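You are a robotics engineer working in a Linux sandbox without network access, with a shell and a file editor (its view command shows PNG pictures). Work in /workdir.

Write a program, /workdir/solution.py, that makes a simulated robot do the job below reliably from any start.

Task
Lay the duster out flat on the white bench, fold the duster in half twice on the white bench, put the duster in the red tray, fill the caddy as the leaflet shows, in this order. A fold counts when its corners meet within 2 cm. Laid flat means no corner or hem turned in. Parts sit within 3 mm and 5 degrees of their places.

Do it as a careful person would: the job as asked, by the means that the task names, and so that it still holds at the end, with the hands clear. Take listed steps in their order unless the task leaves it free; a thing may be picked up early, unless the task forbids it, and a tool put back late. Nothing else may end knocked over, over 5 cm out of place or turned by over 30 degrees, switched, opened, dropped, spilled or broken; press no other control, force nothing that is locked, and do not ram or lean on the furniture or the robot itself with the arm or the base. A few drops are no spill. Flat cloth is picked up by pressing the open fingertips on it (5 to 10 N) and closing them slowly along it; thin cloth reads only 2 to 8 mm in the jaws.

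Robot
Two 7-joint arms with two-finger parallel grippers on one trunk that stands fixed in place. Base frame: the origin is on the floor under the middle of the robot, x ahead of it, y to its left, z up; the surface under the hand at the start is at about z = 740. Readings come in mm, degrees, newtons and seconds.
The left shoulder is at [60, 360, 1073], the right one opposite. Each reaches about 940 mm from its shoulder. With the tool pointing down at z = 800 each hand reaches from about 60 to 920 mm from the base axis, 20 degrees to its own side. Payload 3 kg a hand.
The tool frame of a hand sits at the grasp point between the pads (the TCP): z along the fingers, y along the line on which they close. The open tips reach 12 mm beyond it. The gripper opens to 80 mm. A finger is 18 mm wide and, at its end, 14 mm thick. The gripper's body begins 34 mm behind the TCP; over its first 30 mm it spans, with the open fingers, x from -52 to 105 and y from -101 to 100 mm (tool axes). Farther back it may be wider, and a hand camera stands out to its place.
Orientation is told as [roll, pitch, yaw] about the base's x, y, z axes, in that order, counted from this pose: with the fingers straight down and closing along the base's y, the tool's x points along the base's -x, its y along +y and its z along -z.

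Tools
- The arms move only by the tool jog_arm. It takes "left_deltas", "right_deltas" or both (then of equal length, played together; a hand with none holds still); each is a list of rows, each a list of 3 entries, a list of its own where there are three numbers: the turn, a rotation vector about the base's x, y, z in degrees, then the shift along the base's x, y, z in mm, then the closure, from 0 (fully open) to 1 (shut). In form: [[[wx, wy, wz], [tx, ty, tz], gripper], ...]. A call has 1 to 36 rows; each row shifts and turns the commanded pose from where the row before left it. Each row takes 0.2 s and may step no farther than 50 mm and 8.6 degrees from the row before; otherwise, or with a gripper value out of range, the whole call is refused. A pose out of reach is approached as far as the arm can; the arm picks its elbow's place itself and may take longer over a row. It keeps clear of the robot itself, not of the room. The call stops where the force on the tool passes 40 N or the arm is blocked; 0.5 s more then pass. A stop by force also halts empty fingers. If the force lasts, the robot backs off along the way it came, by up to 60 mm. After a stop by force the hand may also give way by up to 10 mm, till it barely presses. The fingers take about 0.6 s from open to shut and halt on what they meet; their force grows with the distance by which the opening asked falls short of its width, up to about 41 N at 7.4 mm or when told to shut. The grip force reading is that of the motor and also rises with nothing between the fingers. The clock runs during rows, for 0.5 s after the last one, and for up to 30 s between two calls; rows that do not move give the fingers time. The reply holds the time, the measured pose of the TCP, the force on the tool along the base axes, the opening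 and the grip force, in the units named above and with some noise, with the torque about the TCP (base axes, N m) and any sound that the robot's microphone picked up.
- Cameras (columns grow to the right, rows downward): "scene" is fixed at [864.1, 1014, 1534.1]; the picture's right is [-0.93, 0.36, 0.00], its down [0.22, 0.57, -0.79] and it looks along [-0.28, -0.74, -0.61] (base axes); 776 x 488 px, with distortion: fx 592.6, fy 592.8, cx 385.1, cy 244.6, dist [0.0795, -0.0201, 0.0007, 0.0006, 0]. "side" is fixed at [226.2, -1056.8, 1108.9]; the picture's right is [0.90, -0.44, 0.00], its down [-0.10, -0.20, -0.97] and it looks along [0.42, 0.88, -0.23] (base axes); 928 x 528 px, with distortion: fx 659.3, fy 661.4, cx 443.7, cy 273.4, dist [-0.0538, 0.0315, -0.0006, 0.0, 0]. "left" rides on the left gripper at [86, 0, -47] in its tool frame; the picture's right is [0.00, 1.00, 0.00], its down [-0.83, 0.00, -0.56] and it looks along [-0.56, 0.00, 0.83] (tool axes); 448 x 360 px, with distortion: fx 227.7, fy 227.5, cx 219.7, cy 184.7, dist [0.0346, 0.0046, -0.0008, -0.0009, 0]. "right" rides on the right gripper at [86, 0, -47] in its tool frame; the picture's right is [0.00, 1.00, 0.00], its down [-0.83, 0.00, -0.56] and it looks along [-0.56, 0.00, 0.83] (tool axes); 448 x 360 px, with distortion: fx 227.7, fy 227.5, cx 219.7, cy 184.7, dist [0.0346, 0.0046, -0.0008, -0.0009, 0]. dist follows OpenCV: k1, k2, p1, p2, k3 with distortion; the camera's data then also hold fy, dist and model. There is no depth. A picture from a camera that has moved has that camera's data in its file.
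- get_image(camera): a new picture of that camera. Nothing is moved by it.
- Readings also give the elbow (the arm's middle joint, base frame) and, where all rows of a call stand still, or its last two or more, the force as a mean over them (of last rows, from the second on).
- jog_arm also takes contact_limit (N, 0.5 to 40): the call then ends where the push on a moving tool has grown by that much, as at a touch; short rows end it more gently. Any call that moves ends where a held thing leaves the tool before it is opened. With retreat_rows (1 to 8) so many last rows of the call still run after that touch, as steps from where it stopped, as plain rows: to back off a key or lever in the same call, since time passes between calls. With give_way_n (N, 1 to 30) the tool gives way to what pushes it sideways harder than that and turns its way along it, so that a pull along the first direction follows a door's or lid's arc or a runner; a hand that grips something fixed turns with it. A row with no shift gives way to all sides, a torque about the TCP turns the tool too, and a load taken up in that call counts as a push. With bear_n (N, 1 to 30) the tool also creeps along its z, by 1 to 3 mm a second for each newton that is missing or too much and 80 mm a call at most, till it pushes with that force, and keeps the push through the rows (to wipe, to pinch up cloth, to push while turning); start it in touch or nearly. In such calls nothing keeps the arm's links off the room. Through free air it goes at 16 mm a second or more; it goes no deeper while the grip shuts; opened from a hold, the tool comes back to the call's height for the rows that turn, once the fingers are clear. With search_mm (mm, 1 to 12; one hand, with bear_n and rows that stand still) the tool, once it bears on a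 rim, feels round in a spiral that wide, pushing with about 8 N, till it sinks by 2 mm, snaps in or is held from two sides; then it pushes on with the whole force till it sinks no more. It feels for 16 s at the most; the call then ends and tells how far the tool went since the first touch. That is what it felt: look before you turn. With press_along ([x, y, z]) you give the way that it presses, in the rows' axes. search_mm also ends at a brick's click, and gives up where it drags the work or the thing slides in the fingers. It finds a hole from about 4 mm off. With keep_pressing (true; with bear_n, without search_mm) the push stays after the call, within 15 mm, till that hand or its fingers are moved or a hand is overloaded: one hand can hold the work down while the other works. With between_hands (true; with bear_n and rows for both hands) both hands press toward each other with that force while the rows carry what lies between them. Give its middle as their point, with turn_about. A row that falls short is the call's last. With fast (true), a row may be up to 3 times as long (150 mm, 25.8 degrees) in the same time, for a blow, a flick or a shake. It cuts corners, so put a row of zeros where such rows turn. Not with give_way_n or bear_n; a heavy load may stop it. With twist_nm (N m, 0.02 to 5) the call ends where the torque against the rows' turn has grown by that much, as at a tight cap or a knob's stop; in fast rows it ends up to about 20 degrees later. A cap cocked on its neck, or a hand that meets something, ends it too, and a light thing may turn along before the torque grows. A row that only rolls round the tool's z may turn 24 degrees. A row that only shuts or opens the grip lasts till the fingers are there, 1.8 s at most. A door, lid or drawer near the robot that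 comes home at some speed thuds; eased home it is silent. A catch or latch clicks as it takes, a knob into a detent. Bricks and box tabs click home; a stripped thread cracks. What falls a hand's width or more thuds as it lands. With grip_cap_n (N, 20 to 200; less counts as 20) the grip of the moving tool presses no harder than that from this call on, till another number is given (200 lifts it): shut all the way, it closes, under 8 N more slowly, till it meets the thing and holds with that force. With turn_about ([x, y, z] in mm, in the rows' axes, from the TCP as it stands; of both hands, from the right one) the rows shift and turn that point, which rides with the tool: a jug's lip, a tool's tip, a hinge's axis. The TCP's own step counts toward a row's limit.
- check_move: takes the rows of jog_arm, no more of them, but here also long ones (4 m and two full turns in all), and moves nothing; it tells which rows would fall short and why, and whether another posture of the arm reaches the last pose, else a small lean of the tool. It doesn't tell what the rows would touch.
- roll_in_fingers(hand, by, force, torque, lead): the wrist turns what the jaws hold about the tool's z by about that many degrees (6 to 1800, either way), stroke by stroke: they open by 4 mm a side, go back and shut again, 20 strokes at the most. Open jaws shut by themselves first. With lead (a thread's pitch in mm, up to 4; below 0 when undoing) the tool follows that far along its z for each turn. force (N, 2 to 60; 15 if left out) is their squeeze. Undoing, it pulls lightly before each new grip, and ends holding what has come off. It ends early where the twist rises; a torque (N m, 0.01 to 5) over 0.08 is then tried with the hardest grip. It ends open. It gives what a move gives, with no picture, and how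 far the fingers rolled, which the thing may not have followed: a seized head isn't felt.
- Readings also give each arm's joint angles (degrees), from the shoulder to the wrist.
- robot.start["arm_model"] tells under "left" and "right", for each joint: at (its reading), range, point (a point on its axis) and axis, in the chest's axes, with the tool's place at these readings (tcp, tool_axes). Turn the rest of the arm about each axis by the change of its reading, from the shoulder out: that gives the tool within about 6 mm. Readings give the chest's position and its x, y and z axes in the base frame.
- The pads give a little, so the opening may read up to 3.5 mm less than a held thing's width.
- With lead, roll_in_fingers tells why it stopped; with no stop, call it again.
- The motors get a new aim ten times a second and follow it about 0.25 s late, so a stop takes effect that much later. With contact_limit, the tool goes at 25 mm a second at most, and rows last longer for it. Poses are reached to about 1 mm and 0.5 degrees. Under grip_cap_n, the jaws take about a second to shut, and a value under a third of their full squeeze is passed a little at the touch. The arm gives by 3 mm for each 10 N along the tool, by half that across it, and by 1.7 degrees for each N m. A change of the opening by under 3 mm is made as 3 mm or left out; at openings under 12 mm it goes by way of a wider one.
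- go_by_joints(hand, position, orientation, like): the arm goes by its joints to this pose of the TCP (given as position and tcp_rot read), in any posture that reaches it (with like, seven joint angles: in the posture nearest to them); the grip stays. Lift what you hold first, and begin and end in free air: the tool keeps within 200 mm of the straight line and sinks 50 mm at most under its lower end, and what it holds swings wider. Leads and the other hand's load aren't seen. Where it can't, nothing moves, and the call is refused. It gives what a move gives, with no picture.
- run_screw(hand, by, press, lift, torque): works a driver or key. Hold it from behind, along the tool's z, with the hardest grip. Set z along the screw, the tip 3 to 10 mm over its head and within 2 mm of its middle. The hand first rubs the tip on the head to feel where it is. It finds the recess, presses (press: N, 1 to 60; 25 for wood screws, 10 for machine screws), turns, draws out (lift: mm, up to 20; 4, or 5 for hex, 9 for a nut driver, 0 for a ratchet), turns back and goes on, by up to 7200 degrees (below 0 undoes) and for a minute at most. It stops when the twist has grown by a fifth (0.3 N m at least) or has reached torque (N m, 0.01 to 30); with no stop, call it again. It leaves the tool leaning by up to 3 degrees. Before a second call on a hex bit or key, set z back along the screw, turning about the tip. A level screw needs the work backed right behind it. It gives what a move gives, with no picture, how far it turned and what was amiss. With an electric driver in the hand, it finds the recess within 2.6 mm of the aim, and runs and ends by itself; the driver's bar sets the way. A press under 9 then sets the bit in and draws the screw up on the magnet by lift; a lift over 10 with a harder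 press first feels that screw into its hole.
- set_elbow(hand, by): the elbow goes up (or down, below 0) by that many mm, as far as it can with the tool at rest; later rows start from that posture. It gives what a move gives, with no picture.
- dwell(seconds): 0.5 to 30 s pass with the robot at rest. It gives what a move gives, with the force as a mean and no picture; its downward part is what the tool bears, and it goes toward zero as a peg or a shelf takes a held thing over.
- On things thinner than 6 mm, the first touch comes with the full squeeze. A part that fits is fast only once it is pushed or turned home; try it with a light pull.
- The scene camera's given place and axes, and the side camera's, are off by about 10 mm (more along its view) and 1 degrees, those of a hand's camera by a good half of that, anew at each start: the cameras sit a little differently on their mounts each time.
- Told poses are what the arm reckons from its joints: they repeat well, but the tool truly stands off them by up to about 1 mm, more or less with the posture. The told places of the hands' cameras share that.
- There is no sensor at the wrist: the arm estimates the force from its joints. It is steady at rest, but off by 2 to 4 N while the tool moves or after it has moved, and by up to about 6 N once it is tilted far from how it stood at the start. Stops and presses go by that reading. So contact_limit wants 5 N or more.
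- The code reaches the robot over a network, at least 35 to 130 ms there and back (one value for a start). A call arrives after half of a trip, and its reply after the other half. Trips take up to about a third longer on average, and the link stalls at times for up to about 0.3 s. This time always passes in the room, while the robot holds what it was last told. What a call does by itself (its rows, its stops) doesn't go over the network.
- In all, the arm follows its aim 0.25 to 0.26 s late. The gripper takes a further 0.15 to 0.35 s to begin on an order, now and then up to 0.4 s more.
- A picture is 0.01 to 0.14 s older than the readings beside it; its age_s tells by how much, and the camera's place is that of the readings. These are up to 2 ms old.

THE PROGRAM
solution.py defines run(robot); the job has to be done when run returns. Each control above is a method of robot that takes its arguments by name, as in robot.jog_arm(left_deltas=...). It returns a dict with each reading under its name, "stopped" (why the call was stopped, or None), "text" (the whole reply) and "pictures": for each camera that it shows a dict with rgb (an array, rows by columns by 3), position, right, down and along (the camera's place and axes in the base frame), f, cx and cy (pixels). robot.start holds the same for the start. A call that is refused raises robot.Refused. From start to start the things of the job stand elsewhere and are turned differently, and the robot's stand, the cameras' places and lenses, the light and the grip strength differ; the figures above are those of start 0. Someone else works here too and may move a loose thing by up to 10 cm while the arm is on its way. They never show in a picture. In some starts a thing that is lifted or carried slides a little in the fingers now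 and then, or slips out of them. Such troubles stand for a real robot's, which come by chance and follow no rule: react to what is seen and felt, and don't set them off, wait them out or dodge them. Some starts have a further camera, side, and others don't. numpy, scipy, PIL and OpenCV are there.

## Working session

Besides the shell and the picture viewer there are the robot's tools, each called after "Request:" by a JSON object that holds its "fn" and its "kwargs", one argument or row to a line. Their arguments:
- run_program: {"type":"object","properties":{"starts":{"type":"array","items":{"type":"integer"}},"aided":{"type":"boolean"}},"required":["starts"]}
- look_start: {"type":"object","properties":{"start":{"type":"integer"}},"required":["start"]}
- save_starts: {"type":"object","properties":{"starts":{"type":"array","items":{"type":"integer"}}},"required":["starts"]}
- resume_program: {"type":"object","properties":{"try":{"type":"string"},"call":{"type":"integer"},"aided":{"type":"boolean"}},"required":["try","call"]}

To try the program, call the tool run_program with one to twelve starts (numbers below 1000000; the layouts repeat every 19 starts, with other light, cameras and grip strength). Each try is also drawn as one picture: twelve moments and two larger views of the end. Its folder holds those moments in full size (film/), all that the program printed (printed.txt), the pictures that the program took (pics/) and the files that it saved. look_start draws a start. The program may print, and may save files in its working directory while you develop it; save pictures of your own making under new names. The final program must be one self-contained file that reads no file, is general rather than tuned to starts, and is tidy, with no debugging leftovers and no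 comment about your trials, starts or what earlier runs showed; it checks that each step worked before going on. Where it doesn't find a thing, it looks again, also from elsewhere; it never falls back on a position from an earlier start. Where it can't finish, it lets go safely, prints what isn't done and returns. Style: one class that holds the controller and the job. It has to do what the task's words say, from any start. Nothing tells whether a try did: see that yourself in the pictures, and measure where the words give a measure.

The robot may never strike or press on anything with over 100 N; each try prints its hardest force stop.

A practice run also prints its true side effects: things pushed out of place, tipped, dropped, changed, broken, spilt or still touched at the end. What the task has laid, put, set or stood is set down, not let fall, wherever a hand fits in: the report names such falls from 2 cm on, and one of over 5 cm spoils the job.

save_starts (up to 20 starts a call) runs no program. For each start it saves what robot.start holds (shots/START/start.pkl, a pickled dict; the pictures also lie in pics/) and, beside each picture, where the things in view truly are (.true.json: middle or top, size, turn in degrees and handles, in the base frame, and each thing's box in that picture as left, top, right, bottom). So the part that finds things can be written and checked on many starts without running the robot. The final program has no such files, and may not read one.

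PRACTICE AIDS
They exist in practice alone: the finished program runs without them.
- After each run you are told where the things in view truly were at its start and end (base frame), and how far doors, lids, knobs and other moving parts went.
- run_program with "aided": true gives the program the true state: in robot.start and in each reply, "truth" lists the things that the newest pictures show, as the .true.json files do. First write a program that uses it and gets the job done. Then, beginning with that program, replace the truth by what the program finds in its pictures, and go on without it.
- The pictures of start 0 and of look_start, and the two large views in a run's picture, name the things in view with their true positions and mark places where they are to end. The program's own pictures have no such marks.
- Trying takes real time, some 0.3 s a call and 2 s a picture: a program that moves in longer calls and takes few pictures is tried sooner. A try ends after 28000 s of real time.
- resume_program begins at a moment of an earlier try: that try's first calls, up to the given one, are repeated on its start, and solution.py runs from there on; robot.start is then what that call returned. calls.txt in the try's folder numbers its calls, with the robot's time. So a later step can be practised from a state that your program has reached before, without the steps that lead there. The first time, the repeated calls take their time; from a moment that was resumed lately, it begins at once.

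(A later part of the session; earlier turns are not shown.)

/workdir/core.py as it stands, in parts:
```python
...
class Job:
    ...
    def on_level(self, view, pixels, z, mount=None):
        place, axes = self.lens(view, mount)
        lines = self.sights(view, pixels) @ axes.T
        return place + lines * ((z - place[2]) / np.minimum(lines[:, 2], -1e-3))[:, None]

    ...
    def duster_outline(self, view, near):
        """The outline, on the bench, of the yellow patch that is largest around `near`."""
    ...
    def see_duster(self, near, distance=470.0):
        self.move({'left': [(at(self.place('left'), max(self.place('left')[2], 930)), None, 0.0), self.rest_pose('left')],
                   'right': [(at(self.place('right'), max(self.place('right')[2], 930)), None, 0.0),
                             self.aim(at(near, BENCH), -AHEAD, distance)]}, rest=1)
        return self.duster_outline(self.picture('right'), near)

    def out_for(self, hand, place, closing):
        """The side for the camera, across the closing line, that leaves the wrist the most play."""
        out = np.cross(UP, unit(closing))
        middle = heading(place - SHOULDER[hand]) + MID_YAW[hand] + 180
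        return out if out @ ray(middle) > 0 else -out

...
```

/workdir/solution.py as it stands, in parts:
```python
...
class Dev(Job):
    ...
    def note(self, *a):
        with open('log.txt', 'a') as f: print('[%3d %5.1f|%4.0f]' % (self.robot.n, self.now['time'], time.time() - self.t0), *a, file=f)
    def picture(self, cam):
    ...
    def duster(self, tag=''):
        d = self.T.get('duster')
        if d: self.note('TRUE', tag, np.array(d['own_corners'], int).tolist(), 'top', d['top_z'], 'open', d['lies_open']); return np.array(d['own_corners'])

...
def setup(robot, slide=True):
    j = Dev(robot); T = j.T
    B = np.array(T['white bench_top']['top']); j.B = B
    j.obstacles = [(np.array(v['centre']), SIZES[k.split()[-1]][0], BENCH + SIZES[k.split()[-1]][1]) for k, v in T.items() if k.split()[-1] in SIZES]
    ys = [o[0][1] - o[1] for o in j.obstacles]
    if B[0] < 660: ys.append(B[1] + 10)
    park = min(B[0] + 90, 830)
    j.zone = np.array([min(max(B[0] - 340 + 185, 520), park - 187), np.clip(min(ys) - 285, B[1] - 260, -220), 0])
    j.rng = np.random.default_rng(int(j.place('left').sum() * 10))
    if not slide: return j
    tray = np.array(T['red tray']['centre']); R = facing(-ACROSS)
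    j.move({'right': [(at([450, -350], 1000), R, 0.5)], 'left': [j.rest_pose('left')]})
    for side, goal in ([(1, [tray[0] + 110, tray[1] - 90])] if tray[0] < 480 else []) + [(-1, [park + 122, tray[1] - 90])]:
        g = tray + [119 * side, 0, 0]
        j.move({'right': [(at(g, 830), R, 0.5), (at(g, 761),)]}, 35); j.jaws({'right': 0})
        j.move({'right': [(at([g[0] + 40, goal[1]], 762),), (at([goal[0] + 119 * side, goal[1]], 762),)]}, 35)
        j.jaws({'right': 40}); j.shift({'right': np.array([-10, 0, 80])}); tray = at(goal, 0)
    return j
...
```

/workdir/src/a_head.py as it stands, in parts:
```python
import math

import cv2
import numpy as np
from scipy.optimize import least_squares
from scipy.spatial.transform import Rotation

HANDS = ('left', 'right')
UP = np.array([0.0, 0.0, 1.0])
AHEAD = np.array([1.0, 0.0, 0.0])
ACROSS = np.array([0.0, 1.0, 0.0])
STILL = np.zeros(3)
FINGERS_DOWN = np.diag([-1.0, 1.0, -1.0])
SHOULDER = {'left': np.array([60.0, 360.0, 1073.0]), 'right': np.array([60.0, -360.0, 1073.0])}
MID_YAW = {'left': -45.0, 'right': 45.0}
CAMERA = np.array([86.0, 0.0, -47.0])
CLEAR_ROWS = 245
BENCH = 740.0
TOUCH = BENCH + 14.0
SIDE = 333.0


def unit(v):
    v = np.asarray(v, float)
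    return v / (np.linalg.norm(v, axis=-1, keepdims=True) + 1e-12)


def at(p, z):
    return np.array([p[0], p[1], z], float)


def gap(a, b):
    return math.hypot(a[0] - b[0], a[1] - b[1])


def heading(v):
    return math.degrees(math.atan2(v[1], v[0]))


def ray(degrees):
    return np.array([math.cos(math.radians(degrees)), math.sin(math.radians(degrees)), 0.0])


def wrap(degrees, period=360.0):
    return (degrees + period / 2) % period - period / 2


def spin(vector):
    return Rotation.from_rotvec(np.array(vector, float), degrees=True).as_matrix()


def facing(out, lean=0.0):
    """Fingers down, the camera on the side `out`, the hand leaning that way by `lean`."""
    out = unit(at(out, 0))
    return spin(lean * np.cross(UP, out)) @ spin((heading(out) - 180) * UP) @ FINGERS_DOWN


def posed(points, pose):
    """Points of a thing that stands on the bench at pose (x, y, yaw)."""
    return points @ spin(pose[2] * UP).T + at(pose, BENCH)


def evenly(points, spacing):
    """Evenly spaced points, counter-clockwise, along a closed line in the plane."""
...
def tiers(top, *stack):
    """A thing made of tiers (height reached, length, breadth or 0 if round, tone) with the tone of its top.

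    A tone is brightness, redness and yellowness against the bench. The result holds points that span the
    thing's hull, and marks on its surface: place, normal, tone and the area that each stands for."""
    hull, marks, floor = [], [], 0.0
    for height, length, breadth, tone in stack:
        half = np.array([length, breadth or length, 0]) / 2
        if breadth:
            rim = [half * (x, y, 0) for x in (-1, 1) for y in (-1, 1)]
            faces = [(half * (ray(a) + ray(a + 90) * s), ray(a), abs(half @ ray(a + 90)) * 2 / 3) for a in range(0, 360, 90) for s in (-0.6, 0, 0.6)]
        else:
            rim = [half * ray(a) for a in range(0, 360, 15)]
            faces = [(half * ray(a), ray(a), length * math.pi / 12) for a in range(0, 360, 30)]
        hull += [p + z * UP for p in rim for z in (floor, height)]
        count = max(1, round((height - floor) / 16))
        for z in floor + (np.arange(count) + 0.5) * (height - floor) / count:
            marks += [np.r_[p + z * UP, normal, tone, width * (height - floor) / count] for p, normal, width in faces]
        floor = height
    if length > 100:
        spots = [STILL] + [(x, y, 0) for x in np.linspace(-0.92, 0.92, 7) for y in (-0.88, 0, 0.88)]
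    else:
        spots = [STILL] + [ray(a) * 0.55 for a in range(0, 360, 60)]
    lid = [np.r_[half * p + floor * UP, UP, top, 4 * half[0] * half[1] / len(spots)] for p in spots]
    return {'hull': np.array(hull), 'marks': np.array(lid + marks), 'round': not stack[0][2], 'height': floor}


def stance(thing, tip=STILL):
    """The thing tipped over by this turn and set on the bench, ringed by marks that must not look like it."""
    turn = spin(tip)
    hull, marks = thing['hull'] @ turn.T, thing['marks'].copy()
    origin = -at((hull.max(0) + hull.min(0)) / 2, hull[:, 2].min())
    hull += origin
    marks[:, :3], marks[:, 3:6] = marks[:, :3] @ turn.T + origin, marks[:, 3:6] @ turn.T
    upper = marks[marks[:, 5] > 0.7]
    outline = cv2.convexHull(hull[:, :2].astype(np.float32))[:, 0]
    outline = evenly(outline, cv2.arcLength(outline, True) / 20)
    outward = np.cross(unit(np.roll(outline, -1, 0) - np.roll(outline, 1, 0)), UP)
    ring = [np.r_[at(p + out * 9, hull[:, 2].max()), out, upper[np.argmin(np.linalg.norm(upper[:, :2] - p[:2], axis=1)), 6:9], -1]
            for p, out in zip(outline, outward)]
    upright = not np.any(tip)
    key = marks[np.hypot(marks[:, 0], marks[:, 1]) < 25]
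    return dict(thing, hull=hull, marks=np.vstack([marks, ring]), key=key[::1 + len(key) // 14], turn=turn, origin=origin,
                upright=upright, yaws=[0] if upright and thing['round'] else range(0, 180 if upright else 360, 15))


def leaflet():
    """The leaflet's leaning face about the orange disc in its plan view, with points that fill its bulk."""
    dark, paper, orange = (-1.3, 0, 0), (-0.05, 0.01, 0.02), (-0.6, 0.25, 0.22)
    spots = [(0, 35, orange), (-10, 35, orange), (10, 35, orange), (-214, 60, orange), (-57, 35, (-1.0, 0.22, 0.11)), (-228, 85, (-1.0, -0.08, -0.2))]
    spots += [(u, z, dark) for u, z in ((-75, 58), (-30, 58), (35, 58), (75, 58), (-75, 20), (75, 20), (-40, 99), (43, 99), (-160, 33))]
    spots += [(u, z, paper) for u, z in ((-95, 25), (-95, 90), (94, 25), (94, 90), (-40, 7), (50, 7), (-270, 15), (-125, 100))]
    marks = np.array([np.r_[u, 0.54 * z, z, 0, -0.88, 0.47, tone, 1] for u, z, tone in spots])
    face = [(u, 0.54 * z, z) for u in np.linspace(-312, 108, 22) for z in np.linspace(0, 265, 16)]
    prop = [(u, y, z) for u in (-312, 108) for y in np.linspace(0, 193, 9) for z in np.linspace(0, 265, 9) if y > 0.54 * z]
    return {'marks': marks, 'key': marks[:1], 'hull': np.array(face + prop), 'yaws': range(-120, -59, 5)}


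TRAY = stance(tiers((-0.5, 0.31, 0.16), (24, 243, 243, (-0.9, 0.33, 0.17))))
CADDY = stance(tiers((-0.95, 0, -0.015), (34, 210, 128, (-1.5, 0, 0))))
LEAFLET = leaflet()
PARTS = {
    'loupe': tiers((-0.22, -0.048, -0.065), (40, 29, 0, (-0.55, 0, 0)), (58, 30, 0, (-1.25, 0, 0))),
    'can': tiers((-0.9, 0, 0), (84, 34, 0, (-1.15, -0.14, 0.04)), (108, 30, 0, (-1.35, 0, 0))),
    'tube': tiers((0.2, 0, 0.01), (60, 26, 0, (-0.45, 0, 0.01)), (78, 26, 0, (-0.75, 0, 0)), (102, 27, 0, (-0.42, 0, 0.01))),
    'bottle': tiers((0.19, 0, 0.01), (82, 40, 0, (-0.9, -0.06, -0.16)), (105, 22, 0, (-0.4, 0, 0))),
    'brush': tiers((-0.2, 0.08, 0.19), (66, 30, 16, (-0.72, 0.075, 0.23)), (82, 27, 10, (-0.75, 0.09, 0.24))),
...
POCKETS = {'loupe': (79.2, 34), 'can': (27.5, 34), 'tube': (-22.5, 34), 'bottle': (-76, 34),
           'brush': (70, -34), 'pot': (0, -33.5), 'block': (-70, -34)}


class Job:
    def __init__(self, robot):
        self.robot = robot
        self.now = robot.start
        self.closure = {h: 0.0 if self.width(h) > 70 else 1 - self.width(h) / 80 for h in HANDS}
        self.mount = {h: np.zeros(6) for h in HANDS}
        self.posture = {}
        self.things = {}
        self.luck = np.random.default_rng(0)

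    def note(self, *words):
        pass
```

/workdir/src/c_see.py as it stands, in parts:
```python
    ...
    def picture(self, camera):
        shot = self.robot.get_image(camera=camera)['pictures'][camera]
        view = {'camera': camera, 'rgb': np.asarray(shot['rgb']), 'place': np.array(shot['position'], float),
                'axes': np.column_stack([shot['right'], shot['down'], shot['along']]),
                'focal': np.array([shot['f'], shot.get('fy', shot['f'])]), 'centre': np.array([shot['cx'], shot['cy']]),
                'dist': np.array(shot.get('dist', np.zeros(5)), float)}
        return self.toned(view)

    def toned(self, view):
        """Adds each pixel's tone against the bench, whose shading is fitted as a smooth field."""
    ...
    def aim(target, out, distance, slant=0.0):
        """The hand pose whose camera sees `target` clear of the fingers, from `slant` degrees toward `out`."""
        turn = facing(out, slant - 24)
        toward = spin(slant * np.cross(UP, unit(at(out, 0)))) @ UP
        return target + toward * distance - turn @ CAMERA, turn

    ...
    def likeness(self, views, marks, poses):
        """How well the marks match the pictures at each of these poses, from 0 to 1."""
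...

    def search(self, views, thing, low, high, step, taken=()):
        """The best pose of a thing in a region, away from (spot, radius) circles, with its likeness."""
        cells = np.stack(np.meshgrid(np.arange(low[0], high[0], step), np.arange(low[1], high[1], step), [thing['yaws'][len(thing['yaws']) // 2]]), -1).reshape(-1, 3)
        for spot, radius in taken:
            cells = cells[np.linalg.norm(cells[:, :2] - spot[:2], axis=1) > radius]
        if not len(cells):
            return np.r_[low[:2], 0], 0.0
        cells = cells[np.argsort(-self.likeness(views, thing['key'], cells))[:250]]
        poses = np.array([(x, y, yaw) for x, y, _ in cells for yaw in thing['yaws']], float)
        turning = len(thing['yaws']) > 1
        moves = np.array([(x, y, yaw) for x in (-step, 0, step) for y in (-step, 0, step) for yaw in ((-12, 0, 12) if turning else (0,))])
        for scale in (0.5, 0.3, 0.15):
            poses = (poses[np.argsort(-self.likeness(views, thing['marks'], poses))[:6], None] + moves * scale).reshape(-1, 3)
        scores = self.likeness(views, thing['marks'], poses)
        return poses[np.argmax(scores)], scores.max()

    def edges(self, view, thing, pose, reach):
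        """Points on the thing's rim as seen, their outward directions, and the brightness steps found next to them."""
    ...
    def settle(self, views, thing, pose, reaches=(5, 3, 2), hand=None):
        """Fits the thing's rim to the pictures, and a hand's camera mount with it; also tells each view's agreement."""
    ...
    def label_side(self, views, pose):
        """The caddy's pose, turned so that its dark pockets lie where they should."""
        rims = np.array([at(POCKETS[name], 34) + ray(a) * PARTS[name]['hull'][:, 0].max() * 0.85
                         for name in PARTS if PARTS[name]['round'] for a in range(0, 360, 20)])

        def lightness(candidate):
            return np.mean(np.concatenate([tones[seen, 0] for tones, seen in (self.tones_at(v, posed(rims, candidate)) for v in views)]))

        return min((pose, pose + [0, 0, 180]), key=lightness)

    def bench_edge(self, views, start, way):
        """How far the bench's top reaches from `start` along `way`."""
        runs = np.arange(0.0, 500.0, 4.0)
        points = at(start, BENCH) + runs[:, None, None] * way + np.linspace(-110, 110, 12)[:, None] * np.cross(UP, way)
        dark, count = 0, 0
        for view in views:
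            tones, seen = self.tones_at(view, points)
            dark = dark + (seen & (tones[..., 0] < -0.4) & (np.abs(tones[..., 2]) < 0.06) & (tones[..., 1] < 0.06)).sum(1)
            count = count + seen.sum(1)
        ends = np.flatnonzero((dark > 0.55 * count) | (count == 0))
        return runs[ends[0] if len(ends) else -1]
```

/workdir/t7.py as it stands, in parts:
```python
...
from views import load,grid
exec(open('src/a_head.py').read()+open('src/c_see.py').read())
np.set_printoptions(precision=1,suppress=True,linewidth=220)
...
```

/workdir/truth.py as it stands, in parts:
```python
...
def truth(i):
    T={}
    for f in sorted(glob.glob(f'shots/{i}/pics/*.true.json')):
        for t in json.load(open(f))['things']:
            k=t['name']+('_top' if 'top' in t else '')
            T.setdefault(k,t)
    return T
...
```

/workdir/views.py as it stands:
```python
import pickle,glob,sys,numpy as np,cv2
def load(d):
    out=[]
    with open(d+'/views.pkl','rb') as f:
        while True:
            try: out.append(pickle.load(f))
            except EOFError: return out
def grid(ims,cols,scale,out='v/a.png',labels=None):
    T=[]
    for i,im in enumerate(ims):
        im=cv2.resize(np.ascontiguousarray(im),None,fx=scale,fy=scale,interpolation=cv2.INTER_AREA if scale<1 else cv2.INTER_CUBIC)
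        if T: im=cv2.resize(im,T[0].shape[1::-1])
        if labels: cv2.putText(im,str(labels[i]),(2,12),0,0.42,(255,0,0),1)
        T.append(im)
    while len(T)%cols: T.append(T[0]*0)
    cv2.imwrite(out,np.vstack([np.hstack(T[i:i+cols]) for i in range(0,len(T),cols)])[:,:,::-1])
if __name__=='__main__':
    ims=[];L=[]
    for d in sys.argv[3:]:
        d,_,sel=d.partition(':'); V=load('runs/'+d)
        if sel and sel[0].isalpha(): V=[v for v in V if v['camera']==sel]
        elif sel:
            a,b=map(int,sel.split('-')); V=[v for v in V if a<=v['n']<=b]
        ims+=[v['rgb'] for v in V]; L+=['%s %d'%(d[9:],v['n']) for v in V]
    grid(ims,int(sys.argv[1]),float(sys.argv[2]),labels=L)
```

View /workdir/v/a.png

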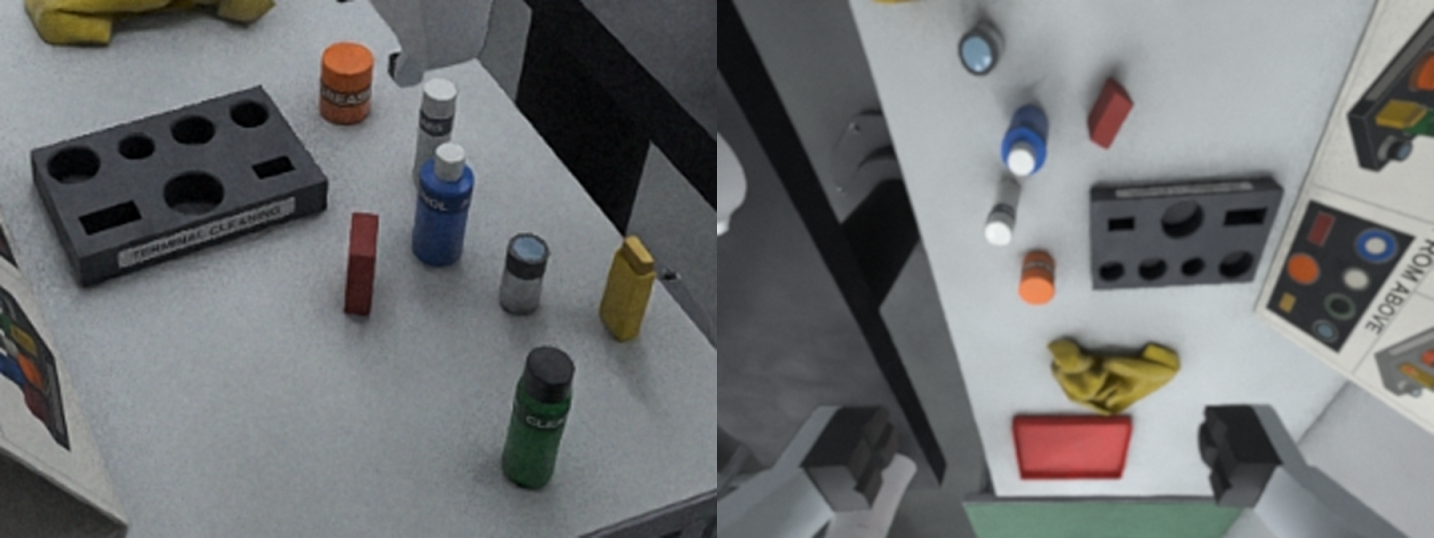

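```bash
cd /workdir; python3 - <<'E'
import re
s=open('src/a_head.py').read()
s=s.replace("""CLEAR_ROWS = 245
""","""HAND_BOXES = [((-52, -101, -220), (42, 101, -34)), ((42, -50, -100), (110, 50, -34))]
CLEAR_ROWS = 245
""").replace("""SIDE = 333.0
""","""BENCH_DEPTH = 680.0
SIDE = 333.0
FLOOR = 4.0
RIM = 34.0
""")
s=s.replace('''    thing's hull, and marks on its surface: place, normal, tone and the area that each stands for."""
    hull, marks, floor = [], [], 0.0''','''    thing's hull, points that cover its skin, and marks: place, normal, tone and the area that each stands for."""
    hull, skin, marks, floor = [], [], [], 0.0''')
s=s.replace("for x in (-1, 1) for y in (-1, 1)]\n            faces","for x, y in ((1, 1), (-1, 1), (-1, -1), (1, -1))]\n            faces")
s=s.replace('''        count = max(1, round((height - floor) / 16))
''','''        count = max(1, round((height - floor) / 16))
        around = np.vstack([evenly(np.array(rim)[:, :2], 7 + length / 20), rim if breadth else rim[:1]])
        skin += [around + z * UP for z in np.linspace(height, floor, count, endpoint=False)]
''')
s=s.replace('''    return {'hull': np.array(hull), 'marks': np.array(lid + marks), 'round': not stack[0][2], 'height': floor}''',
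'''    skin += [around * share + floor * UP for share in ((0.25, 0.5, 0.75) if length > 100 else (0.4,))]
    return {'hull': np.array(hull), 'skin': np.vstack(skin), 'marks': np.array(lid + marks), 'height': floor,
            'round': not stack[0][2], 'girth': stack[0][1], 'neck': length}''')
s=s.replace('''def stance(thing, tip=STILL):
    """The thing tipped over by this turn and set on the bench, ringed by marks that must not look like it."""''','''def stance(thing, tip=STILL, seated=False):
    """The thing turned by `tip` and set on the bench or in its pocket, ringed by marks that must not look like it."""''')
s=s.replace("hull[:, 2].min())\n    hull += origin","hull[:, 2].min() - FLOOR * seated)\n    hull += origin")
s=s.replace("    upper = marks[marks[:, 5] > 0.7]\n","    marks = marks[marks[:, 2] >= RIM * seated]\n    upper = marks[marks[:, 5] > 0.7]\n")
s=s.replace('''    return dict(thing, hull=hull, marks=np.vstack([marks, ring]), key=key[::1 + len(key) // 14], turn=turn, origin=origin,
                upright=upright, yaws=[0] if upright and thing['round'] else range(0, 180 if upright else 360, 15))''',
'''    return dict(thing, hull=hull, skin=thing['skin'] @ turn.T + origin, marks=np.vstack([marks] + ring * (not seated)),
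                key=key[::1 + len(key) // 14], turn=turn, origin=origin, upright=upright,
                yaws=[0] if upright and thing['round'] else range(0, 180 if upright else 360, 15))''')
s=s.replace("'hull': np.array(face + prop)","'skin': np.array(face + prop)")
s=s.replace("\n\nclass Job:","""UPRIGHT = {name: stance(part) for name, part in PARTS.items()}
SEATED = {name: stance(part, seated=True) for name, part in PARTS.items()}


class Job:""").replace("(-70, -34)}\nUPRIGHT","(-70, -34)}\nUPRIGHT")
s=s.replace("""        self.posture = {}
        self.things = {}
""","""        self.things = {}
        self.near_edge = self.right_edge = self.zone = self.tray_home = None
""")
open('src/a_head.py','w').write(s)
E
cat > src/b_motion.py <<'E'

    # ---------------------------------------------------------------- motion

    def place(self, hand):
        return np.array(self.now[hand + '_position'], float)

    def turn(self, hand):
        return Rotation.from_euler('xyz', self.now[hand + '_tcp_rot'], degrees=True).as_matrix() @ FINGERS_DOWN

    def width(self, hand):
        return float(self.now[hand + '_grip_width'])

    def holds(self, hand):
        return self.closure[hand] > 0.99 and self.width(hand) > 0.8

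    @staticmethod
    def split(hand, place, turn):
        """Tilt and yaw of a pose, the yaw counted so that the wrist never winds past its ends."""
        axis = np.cross(-UP, turn[:, 2])
        tilt = unit(axis) * math.degrees(math.atan2(np.linalg.norm(axis), -turn[2, 2]))
        middle = heading(place - SHOULDER[hand]) + MID_YAW[hand]
        return tilt, middle + wrap(heading(-(spin(-tilt) @ turn)[:, 0]) - middle)

    def wound(self, hand, place, turn):
        """How many degrees the wrist stands from the middle of its range at this pose."""
        return abs(self.split(hand, place, turn)[1] - heading(place - SHOULDER[hand]) - MID_YAW[hand])

    def rows(self, ways, step, swing=8.3):
        """Rows along straight legs through (place, turn, closure) marks; None keeps a value."""
        ways = {h: w if isinstance(w, list) else [w] for h, w in ways.items()}
        last = {h: (self.place(h), self.turn(h), self.closure[h]) for h in ways}
        rows = {h: [] for h in ways}
        for marks in zip_longest(*ways.values(), fillvalue=()):
            legs, count = {}, 1
            for hand, mark in zip(ways, marks):
                start = last[hand]
                end = tuple(s if m is None else m for m, s in zip(mark + (None,) * 3, start))
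                (tilt0, yaw0), (tilt1, yaw1) = self.split(hand, *start[:2]), self.split(hand, *end[:2])
                legs[hand] = (start, end, tilt0, yaw0, tilt1, yaw1)
                angle = math.hypot(np.linalg.norm(tilt1 - tilt0) + 0.3 * abs(yaw1 - yaw0), yaw1 - yaw0)
                count = max(count, math.ceil(np.linalg.norm(end[0] - start[0]) / step), math.ceil(angle / swing))
            for hand, (start, end, tilt0, yaw0, tilt1, yaw1) in legs.items():
                before = start[1]
                for share in np.arange(1, count + 1) / count:
                    turn = spin(tilt0 + (tilt1 - tilt0) * share) @ spin((yaw0 + (yaw1 - yaw0) * share) * UP) @ FINGERS_DOWN
                    rows[hand].append([Rotation.from_matrix(turn @ before.T).as_rotvec(degrees=True).tolist(),
                                       ((end[0] - start[0]) / count).tolist(),
                                       float(start[2] + (end[2] - start[2]) * share)])
                    before = turn
                last[hand] = end
        return rows, last

    def jog(self, rows, **options):
        """Plays rows; tells whether they ran to their end."""
        for first in range(0, len(next(iter(rows.values()))), 36):
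            part = {h: r[first:first + 36] for h, r in rows.items()}
            self.now = self.robot.jog_arm(**{h + '_deltas': r for h, r in part.items()}, **options)
            for hand, played in part.items():
                self.closure[hand] = played[-1][2]
            if self.now['stopped']:
                self.note('STOP', self.now['stopped'][:90], self.place(hand).round(), self.now[hand + '_wrist_force'])
                return False
        return True

    def move(self, ways, step=45.0, rest=0, **options):
        """Moves the hands together through their marks; tells whether they all arrived."""
        rows, goal = self.rows(ways, step)
        for hand in rows:
            rows[hand] += [[[0, 0, 0], [0, 0, 0], float(goal[hand][2])]] * rest
        if not self.jog(rows, **options):
            return False
        arrived = all(np.linalg.norm(self.place(h) - goal[h][0]) < 6 and
                      Rotation.from_matrix(self.turn(h) @ goal[h][1].T).magnitude() < 0.06 for h in rows)
        self.note(*(() if arrived else ('SHORT', {h: (self.place(h).round().tolist(), goal[h][0].round().tolist()) for h in rows}, [t[t.find('row'):][:150] for t in self.now['text'].split('\n') if 'out of reach' in t])))
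        return arrived

    def reachable(self, ways):
        rows = self.rows(ways, 300.0, 50.0)[0]
        try:
            text = self.robot.check_move(**{h + '_deltas': r[:36] for h, r in rows.items()})['text']
        except self.robot.Refused:
            return False
        self.note(*(('NOREACH', text[:170]) if 'fall short' in text else ()))
        return 'fall short' not in text

    def shift(self, steps, **options):
        return self.move({h: (self.place(h) + s,) for h, s in steps.items()}, **options)

    def jaws(self, widths, count=1, **options):
        return self.jog({h: [[[0, 0, 0], [0, 0, 0], 1 - w / 80]] * count for h, w in widths.items()}, **options)

    def risen(self, hand, level):
        return (at(self.place(hand), max(self.place(hand)[2], level)),)

    def unwind(self, hand):
        """Brings an arm whose elbow or wrist has wandered off back to its plain posture, at its resting place."""
        joints = self.now[hand + '_joint angles']
        self.note(hand, 'joints', np.round(joints).tolist())
        if max(abs(joints[2]), abs(joints[4])) < 50:
            return
        place, turn = REST[hand]
        side = 1 if hand == 'right' else -1
        bearing, yaw = heading(place - SHOULDER[hand]), self.split(hand, place, turn)[1]
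        self.move({hand: self.risen(hand, 1080)})
        try:
            self.now = self.robot.go_by_joints(hand=hand, position=place.tolist(),
                                               orientation=Rotation.from_matrix(turn @ FINGERS_DOWN).as_euler('xyz', degrees=True).tolist(),
                                               like=[side * bearing, -20, 0, 135, 0, 65, side * (bearing - yaw)])
        except self.robot.Refused:
            self.move({hand: REST[hand]})
        self.note(hand, 'unwound', np.round(self.now[hand + '_joint angles']).tolist())

    def skins(self, *left_out):
        return np.vstack([posed(thing['skin'], pose) for name, (thing, pose) in self.things.items() if name not in left_out])

    @staticmethod
    def clearance(place, turn, opening, points):
        """The least distance between a hand at this pose and these points or the bench."""
        jaw = opening / 2
        boxes = HAND_BOXES + [((-10, -jaw - 15, -12), (10, jaw + 15, 12)), ((-11, -jaw - 25, -34), (11, jaw + 25, -12))]
        local = (points - place) @ turn
        local = local[np.abs(local).max(1) < 300]
        least = min(np.linalg.norm(np.maximum(0, np.maximum(low - local, local - high)), axis=1).min(initial=100) for low, high in boxes)
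        return min(least, min(place[2] + np.minimum(low * turn[2], high * turn[2]).sum() for low, high in HAND_BOXES) - BENCH + 10)

    @staticmethod
    def in_range(hand, place, turn):
        return 285 < np.linalg.norm((place - 207 * turn[:, 2] - SHOULDER[hand])[:2]) < 786
E
python3 - <<'E'
s=open('/workdir/src/a_head.py').read()
s=s.replace("import math\n","import math\nfrom itertools import zip_longest\n")
s=s.replace("from scipy.spatial.transform","from scipy.spatial import cKDTree\nfrom scipy.spatial.transform")
s=s.replace("TRAY = stance(","REST = {'left': (np.array([420.0, 230.0, 1080.0]), facing(ACROSS)), 'right': (np.array([430.0, -450.0, 1080.0]), facing(-ACROSS))}\nTRAY = stance(")
open('/workdir/src/a_head.py','w').write(s)
s=open('/workdir/src/c_see.py').read()
s=s.replace('''low, high, step, taken=()):
        """The best pose of a thing in a region, away from (spot, radius) circles, with its likeness."""''','''low, high, step, taken=None):
        """The best pose of a thing in a region, away from the points `taken`, with its likeness."""''')
s=s.replace('''        for spot, radius in taken:
            cells = cells[np.linalg.norm(cells[:, :2] - spot[:2], axis=1) > radius]
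''','''        if taken is not None:
            cells = cells[cKDTree(taken[:, :2]).query(cells[:, :2], distance_upper_bound=20)[0] > 16]
''')
s=s.replace("* PARTS[name]['hull'][:, 0].max() * 0.85","* PARTS[name]['girth'] * 0.42").replace("at(POCKETS[name], 34)","at(POCKETS[name], RIM)")
s=s.replace("return runs[ends[0] if len(ends) else -1]","return runs[ends[0] if len(ends) else -1] - 10")
open('/workdir/src/c_see.py','w').write(s)
E
cat > src/d_survey.py <<'E'

    # ---------------------------------------------------------------- the survey

    def look(self, **aims):
        """Takes each named hand to its (target, side, distance, slant) and returns the hands' pictures in turn."""
        self.move({h: [self.risen(h, 980), self.aim(at(spot, BENCH), ray(out), distance, slant) + (0.0,)]
                   for h, (spot, out, distance, slant) in aims.items()}, rest=1)
        return [self.picture(h) for h in aims]

    def hunt(self, hand, thing, views):
        """The rough pose of the tray or the caddy, from these pictures or from further ones."""
        side = 1 if hand == 'left' else -1
        for x, y in ((520, 300), (620, 100), (620, 480), (450, 480), (450, 50), (None, None)):
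            pose, score = self.search(views[-1:], thing, (300, -650), (960, 650), 16)
            self.note('hunt', hand, pose.round(), round(score, 2))
            if score > 0.4:
                return pose
            if x is not None:
                views += self.look(**{hand: ((x, y * side), 180, 520, 10)})
        raise GiveUp('the %s was not found' % ('caddy' if thing is CADDY else 'red tray'))

    def part_stations(self):
        x = self.near_edge + 150
        return [((x, 140), 130, 400, 15), ((x, 440), 200, 400, 15), ((x + 70, 280), 180, 500, 0)]

    def caddy_stations(self, caddy):
        return [(caddy, 260, 340, 10), (caddy - 80 * AHEAD, 90, 390, 20), (caddy, 10, 370, 0)]

    def fit_caddy(self, views, pose):
        """Fits the caddy and, with it, the mount of the left camera."""
        pose, agreement = self.settle(views, CADDY, pose, (12, 6, 3, 2), 'left')
        self.things['caddy'] = CADDY, self.label_side(views, pose)
        self.note('caddy', pose.round(1), agreement.round(2), self.mount['left'].round(1))

    def survey(self):
        """Finds everything on the bench and works out how the hands' cameras truly sit."""
        self.move({h: self.risen(h, 1100) for h in HANDS})
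        left, right = ([view] for view in self.look(left=((520, 280), 180, 500, 0), right=((540, -330), 180, 500, 0)))
        caddy, tray = self.hunt('left', CADDY, left), self.hunt('right', TRAY, right)
        self.near_edge = tray[0] - self.bench_edge(right, tray, -AHEAD)
        over_tray = [(tray - 170 * ACROSS, 180, 420, 0), (tray + 210 * ACROSS, 180, 440, 0), (tray, 180, 300, 0),
                     (tray + 40 * ACROSS, 330, 400, 5), (tray, 270, 330, 10)]
        for over_left, over_right in zip(self.part_stations()[:2] + self.caddy_stations(caddy), over_tray):
            views = self.look(left=over_left, right=over_right)
            left, right = left + views[:1], right + views[1:]
        self.fit_caddy(left, caddy)
        tray, agreement = self.settle(right, TRAY, tray, (12, 6, 3, 2), 'right')
        self.things['tray'] = TRAY, tray
        self.near_edge = tray[0] - self.bench_edge(right, tray, -AHEAD)
        self.right_edge = tray[1] - self.bench_edge(right, tray, -ACROSS)
        self.note('tray', tray.round(1), agreement.round(2), self.mount['right'].round(1), 'edges', round(self.near_edge), round(self.right_edge))
        pose, score = self.search(left, LEAFLET, (self.near_edge + 300, -150), (self.near_edge + BENCH_DEPTH, 600), 8)
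        if score > 0.3:
            self.things['leaflet'] = LEAFLET, pose
        heap = self.duster_outline(right[2])
        heap = self.see_duster(np.array([self.near_edge + 250, 0, 0])) if heap is None else heap
        self.find_parts(left, list(PARTS), np.vstack([heap + (heap.mean(0) - heap) * share for share in np.arange(0, 1, 0.15)]))
        return heap

    def find_parts(self, views, names, covered=np.zeros((0, 3))):
        """Finds these parts where they stand, the clearest first; a faint one is looked at from close by."""
        low, high = (self.near_edge + 5, self.right_edge + 380), (self.near_edge + 520, self.right_edge + 1175)
        for name in names:
            self.things.pop(name, None)

        def best(name, pictures):
            return self.search(pictures, UPRIGHT[name], low, high, 6, np.vstack([self.skins(), covered]))

        found = {name: best(name, views) for name in names}
        for name in sorted(names, key=lambda n: -found[n][1]):
            pose, score = found[name]
            if np.linalg.norm(self.skins()[:, :2] - pose[:2], axis=1).min() < 14:
                pose, score = best(name, views)
            seen = views
            for station in [None] + self.part_stations()[:2]:
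                if score > 0.3:
                    break
                spot = pose if station is None else station[0]
                seen = [self.look(left=(spot, out, 330, 22))[0] for out in (170, 270)]
                pose, score = best(name, seen)
            self.note('part', name, pose.round(), round(found[name][1], 2), round(score, 2))
            if score > 0.2:
                self.things[name] = UPRIGHT[name], self.settle(seen, UPRIGHT[name], pose)[0]

    # ---------------------------------------------------------------- the tray

    def see_tray(self):
        tray = self.things['tray'][1]
        spot = at((min(tray[0], 700), tray[1]), 0)
        views = self.look(right=(spot, 180, 380, 0) if tray[0] < 700 else (spot + 100 * AHEAD, 180, 400, 20))
        pose, score = self.search(views, TRAY, tray - 130, tray + 130, 16)
        pose = self.settle(views, TRAY, pose if score > 0.25 else tray, (8, 4, 2))[0]
        self.things['tray'] = TRAY, np.array([pose[0], pose[1], wrap(pose[2], 90)])
        self.note('see_tray', self.things['tray'][1].round(1), round(score, 2))
        return self.things['tray'][1]

    def slide_tray(self, goal):
        """Takes the tray by its rim and slides it to `goal`, in stages if no one hold reaches."""
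        for _ in range(6):
            tray = self.see_tray()
            if gap(tray, goal) < 16:
                return
            holds = []
            for side in range(0, 360, 90):
                outward = ray(tray[2] + side)
                place = at(tray, BENCH + 21) + outward * 121
                turn = facing(self.out_for('right', place, outward))
                for share in np.arange(1, 0.2, -0.1):
                    travel = at(goal[:2] - tray[:2], 0) * share
                    if all(300 < gap(p, SHOULDER['right']) < 778 for p in (place, place + travel)):
                        holds.append((share + 0.2 * abs(unit(travel) @ outward), place, turn, travel))
                        break
            for _, place, turn, travel in sorted(holds, key=lambda hold: -hold[0]):
                down = [(at(place, 900), turn, 0.72), (at(place, BENCH + 46),)]
                bend = travel * ((0.3, 1, 0) if travel[1] < 0 and travel[0] > 0 else (1, 0.3, 0) if travel[1] > 0 else 1)
                along = [(place + bend + UP,), (place + travel + UP,)]
                if not self.reachable({'right': down + along}):
                    continue
                if self.move({'right': down}) and self.move({'right': (place,)}, 6, contact_limit=8):
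                    self.jaws({'right': 0})
                    if 1.5 < self.width('right') < 9:
                        self.tray_home = tray if self.tray_home is None else self.tray_home
                        self.move({'right': along}, 30)
                        self.things['tray'] = TRAY, tray + at(self.place('right') - place, 0)
                    self.jaws({'right': 20})
                self.shift({'right': 60 * UP})
                break
        raise GiveUp('the tray could not be slid to its place')
E
```

```text
(no output)
```

```bash
cd /workdir; python3 - <<'E'
s=open('src/d_survey.py').read()
s=s.replace("""                bend = travel * ((0.3, 1, 0) if travel[1] < 0 and travel[0] > 0 else (1, 0.3, 0) if travel[1] > 0 else 1)
                along = [(place + bend + UP,), (place + travel + UP,)]
""","""                along = [(place + travel + UP,)]
""")
open('src/d_survey.py','w').write(s)
s=open('src/a_head.py').read()
s=s.replace("class Job:","class GiveUp(Exception):\n    pass\n\n\nclass Job:")
open('src/a_head.py','w').write(s)
E
cat > src/e_shape.py <<'E'

    # ---------------------------------------------------------------- the duster's shape

    @staticmethod
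    def yellow(view):
        """For each pixel, the share of it that is duster."""
        red, green, blue = np.moveaxis(cv2.GaussianBlur(view['rgb'].astype(np.float32), (0, 0), 0.8), -1, 0)
        chroma = np.minimum(red, green) - blue
        sure = (chroma > 0.17 * (red + green + blue) + 6) & (green > 0.68 * red) & (green < 1.15 * red)
        sure = cv2.erode(sure.astype(np.uint8), np.ones((3, 3), np.uint8)).astype(np.float32)
        weight = cv2.blur(sure, (9, 9))
        level = cv2.blur(chroma * sure, (9, 9)) / np.maximum(weight, 1e-4)
        return np.where(weight > 0.02, np.maximum(np.clip(chroma / np.maximum(level, 1), 0, 1), sure), 0).astype(np.float32)

    def duster_outline(self, view, height=2.0):
        """The outline of the largest yellow patch on the bench, counter-clockwise with a point every 2 mm."""
        fine = cv2.resize(self.yellow(view), None, fx=3, fy=3, interpolation=cv2.INTER_CUBIC)
        best, most = None, 7000.0
        for contour in cv2.findContours((fine > 0.5).astype(np.uint8), cv2.RETR_EXTERNAL, cv2.CHAIN_APPROX_NONE)[0]:
            if len(contour) > 200:
                points = self.on_level(view, (contour[:, 0] - 1.0) / 3, BENCH + height)[:, :2]
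                size, (x, y) = cv2.contourArea(points.astype(np.float32)), points.mean(0)
                if size > most and 0 < x - self.near_edge < BENCH_DEPTH - 100 and abs(y) < 600:
                    best, most = points, size
        return None if best is None else evenly(np.mean([np.roll(best, k, 0) for k in range(-3, 4)], 0), 2.0)

    def see_duster(self, near, distance=470.0, height=2.0):
        """Looks down on the duster, from elsewhere too if it isn't at `near`, and returns its outline."""
        self.move({h: self.risen(h, 900) for h in HANDS})
        for hand in HANDS:
            self.unwind(hand)
        others = [np.array([self.near_edge + x, y, 0]) for x, y in ((200, -300), (250, -20), (350, -400), (250, -150))]
        for tries in range(7):
            self.move({'left': REST['left'] + (0.0,), 'right': self.aim(at(near, BENCH), -AHEAD, distance) + (0.0,)}, rest=1)
            outline = self.duster_outline(self.picture('right'), height)
            if outline is None:
                near, distance = others[tries % len(others)], 520.0
                continue
            low, high = outline.min(0), outline.max(0)
            if tries > 3 or (max(near[0] - low[0], high[0] - near[0]) < 0.52 * distance and gap((low + high) / 2, near) < 130):
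                return outline
            near, distance = np.clip((low + high) / 2, (420, -520, 0), (720, 40, 0)), max(distance, high[0] - low[0] + 40)
        raise GiveUp('the duster was not found on the bench')

    @staticmethod
    def spread(outline):
        """The share of the duster's full area that an outline covers."""
        return cv2.contourArea(outline[:, :2].astype(np.float32)) / SIDE ** 2

    @staticmethod
    def depth_in(outline, point):
        return cv2.pointPolygonTest(outline[:, :2].astype(np.float32), (float(point[0]), float(point[1])), True)

    @staticmethod
    def straight(outline, index, way, limit, slack):
        """How far the outline runs straight from a point, in which direction and through where."""
        points = outline[(index + way * np.arange(3, int(limit / 2) + 1)) % len(outline)]
        count = 12
        while count < len(points):
            along = unit(points[count] - points[0])
            if np.abs(np.cross(points[:count] - points[0], along)[:, 2]).max() > slack:
                break
            count += 1
        count = max(12, count - 3)
        along = np.linalg.svd(points[:count] - points[:count].mean(0), full_matrices=False)[2][0]
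        return 2.0 * (count + 2), along * np.sign(along @ (points[count - 1] - points[0])), points[:count].mean(0)

    def corners(self, outline):
        """The outline's pointed places, each with its two edges."""
        back, on = np.roll(outline, 12, 0) - outline, np.roll(outline, -12, 0) - outline
        opening = np.degrees(np.arctan2(np.cross(on, back)[:, 2], (on * back).sum(1))) % 360
        found = []
        for index in np.flatnonzero(opening < 135):
            if opening[index] > opening[(index + np.arange(-10, 11)) % len(outline)].min():
                continue
            (run0, edge0, mean0), (run1, edge1, mean1) = (self.straight(outline, index, way, 110, 5) for way in (-1, 1))
            angle = (heading(edge0) - heading(edge1)) % 360
            tip = outline[index]
            if 30 < angle < 140:
                cross = mean0 + edge0 * np.cross(mean1 - mean0, edge1)[2] / np.cross(edge0, edge1)[2]
                tip = cross if gap(cross, tip) < 9 else tip
            found.append({'index': index, 'tip': tip, 'back': edge0, 'on': edge1, 'angle': angle, 'run': min(run0, run1),
                          'blunt': gap(tip, outline[index])})
        return found

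    def sheet(self, outline, length, breadth, slack, blunt):
        """The four corners, a long side first, of an outline that is a clean rectangle of this size; else None."""
        box = np.column_stack([cv2.boxPoints(cv2.minAreaRect(outline[:, :2].astype(np.float32))), np.zeros(4)])
        box = box if np.cross(box[1] - box[0], box[2] - box[1])[2] > 0 else box[::-1]
        for _ in range(2):
            lines = []
            for a, b in zip(box, np.roll(box, -1, 0)):
                run, off = (outline - a) @ unit(b - a), np.cross(unit(b - a), outline - a)[:, 2]
                points = outline[(run > 12) & (run < gap(a, b) - 12) & (np.abs(off) < 25)]
                if len(points) < 20:
                    return None
                lines.append((points.mean(0), np.linalg.svd(points - points.mean(0), full_matrices=False)[2][0]))
            box = np.array([m + e * np.cross(n - m, f)[2] / np.cross(e, f)[2] for (m, e), (n, f) in zip(lines[-1:] + lines[:-1], lines)])
        box = box if gap(box[0], box[1]) > gap(box[1], box[2]) else np.roll(box, 1, 0)
        sides = np.linalg.norm(box - np.roll(box, -1, 0), axis=1)
        stray = max(abs(self.depth_in(box, point)) for point in outline)
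        cut = max(np.linalg.norm(outline - corner, axis=1).min() for corner in box)
        self.note('sheet', box[:, :2].round().astype(int).tolist(), sides.round(), 'stray %.1f cut %.1f' % (stray, cut))
        return box if np.abs(sides - [length, breadth] * 2).max() < slack and stray < slack and cut < blunt else None
E
cat > src/f_cloth.py <<'E'

    # ---------------------------------------------------------------- handling cloth

    @staticmethod
    def out_for(hand, place, closing):
        """The side for the camera, across the closing line, that leaves the wrist the most play."""
        out = np.cross(UP, unit(closing))
        return -out if out @ ray(heading(place - SHOULDER[hand]) + MID_YAW[hand]) > 0 else out

    def workable(self, hand, place, turn):
        return (self.in_range(hand, place, turn) and place[0] > self.near_edge + 8 and place[1] > self.right_edge + 8 and
                self.clearance(at(place, TOUCH), turn, 50, self.skins('tray')) > 12 and
                self.clearance(at(place, TOUCH), turn, 50, posed(TRAY['skin'], self.things['tray'][1])) > 4)

    @staticmethod
    def descent(spots):
        """The ways down to just over each hand's (place, turn, drift)."""
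        return {h: [(at(place + at(turn[:, 0], 0) * 25 * (len(spots) - 1), 930), turn, 0.375), (at(place, 830),), (at(place, TOUCH + 24),)]
                for h, (place, turn, _) in spots.items()}

    def pinch(self, spots):
        """Presses the open fingertips on the cloth and gathers it; each tool goes along its drift while it shuts."""
        self.move({h: self.risen(h, 930) for h in spots})
        if not self.move(self.descent(spots), rest=2):
            return False
        bias = {h: float(np.clip(self.now[h + '_wrist_force'][2], -5, 5)) for h in spots}
        self.shift({h: -20 * UP for h in spots}, step=10)
        for hand, (_, _, drift) in spots.items():
            self.jaws({hand: 50}, 3, bear_n=9 + bias[hand], press_along=[0, 0, -1])
            self.note('press', hand, 'bias', bias[hand], self.place(hand).round(1), self.now[hand + '_wrist_force'])
            self.jog({hand: [[[0, 0, 0], (drift / 5 * (k < 6)).tolist(), min(1.0, 0.375 + k / 8)] for k in range(1, 8)]},
                     bear_n=9 + bias[hand], press_along=[0, 0, -1])
        self.move({h: (self.place(h) + 20 * UP, None, 1.0) for h in spots})
        self.note('pinched', {h: self.width(h) for h in spots})
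        if all(self.holds(h) for h in spots):
            return True
        self.shift({h: -12 * UP for h in spots})
        self.let_go({h: -drift for h, (_, _, drift) in spots.items()})
        return False

    def let_go(self, drifts, opening=44.0):
        self.jog({h: [[[0, 0, 0], (drift / 4 * (k < 5)).tolist(), 1 - opening / 80 * min(1, k / 4)] for k in range(1, 7)]
                  for h, drift in drifts.items()})
        self.shift({h: 70 * UP for h in drifts})

    @staticmethod
    def line(left, right):
        """The middle, course and span of the line from the right hand to the left."""
        return (left + right) / 2, 100 + wrap(heading(left - right) - 100), gap(left, right)

    def carriage(self, left, right, stations, lean):
        """The ways that take both hands from these places through (middle, course, span) stations, cloth unstrained."""
        ways, last = {h: [] for h in HANDS}, self.line(left, right)
        for station in stations:
            for share in np.linspace(0, 1, 2 + int(abs(station[1] - last[1]) / 14))[1:]:
                middle, course, span = (a + (b - a) * share for a, b in zip(last, station))
                for hand, out in zip(HANDS, (ray(course), -ray(course))):
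                    ways[hand].append((middle + out * span / 2, facing(out, lean)))
            last = station
        return ways

    def carry(self, stations, lean, step):
        done = self.move(self.carriage(self.place('left'), self.place('right'), stations, lean), step)
        return done and all(self.holds(h) for h in HANDS)

    def can_carry(self, spots, stations, lean):
        ways = self.carriage(spots['left'][0], spots['right'][0], stations, lean)
        return self.reachable({h: down + ways[h] for h, down in self.descent(spots).items()})

    def trail(self, hand, top=1215.0):
        """Lets the duster hang from one hand and draws it over the bench, so that a corner trails."""
        here = self.place(hand)
        if hand == 'right':
            start, end, out = self.zone + (-120, 70, 0), self.zone + (105, -215, 0), ray(-50)
        else:
            start, end, out = self.zone + (-110, 60, 0), self.zone + (90, 90, 0), ACROSS
        aside = at((here[0], min(here[1], self.zone[1] + 10)), max(here[2], 830))
        self.move({hand: [(aside,), (at(start + (40, -30, 0), top - 70), facing(out)), (at(start, top),)]}, rest=1)
        self.move({hand: [(at(start + (end - start) * 0.8, 850),), (at(end, 772),)]}, 35)
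        self.let_go({hand: STILL})
        return end

    def set_down(self):
        """Lays the duster on the bench with one hand after a two-handed carry has gone wrong."""
        holder = next((h for h in ('right', 'left') if self.holds(h)), None)
        self.note('set_down', holder)
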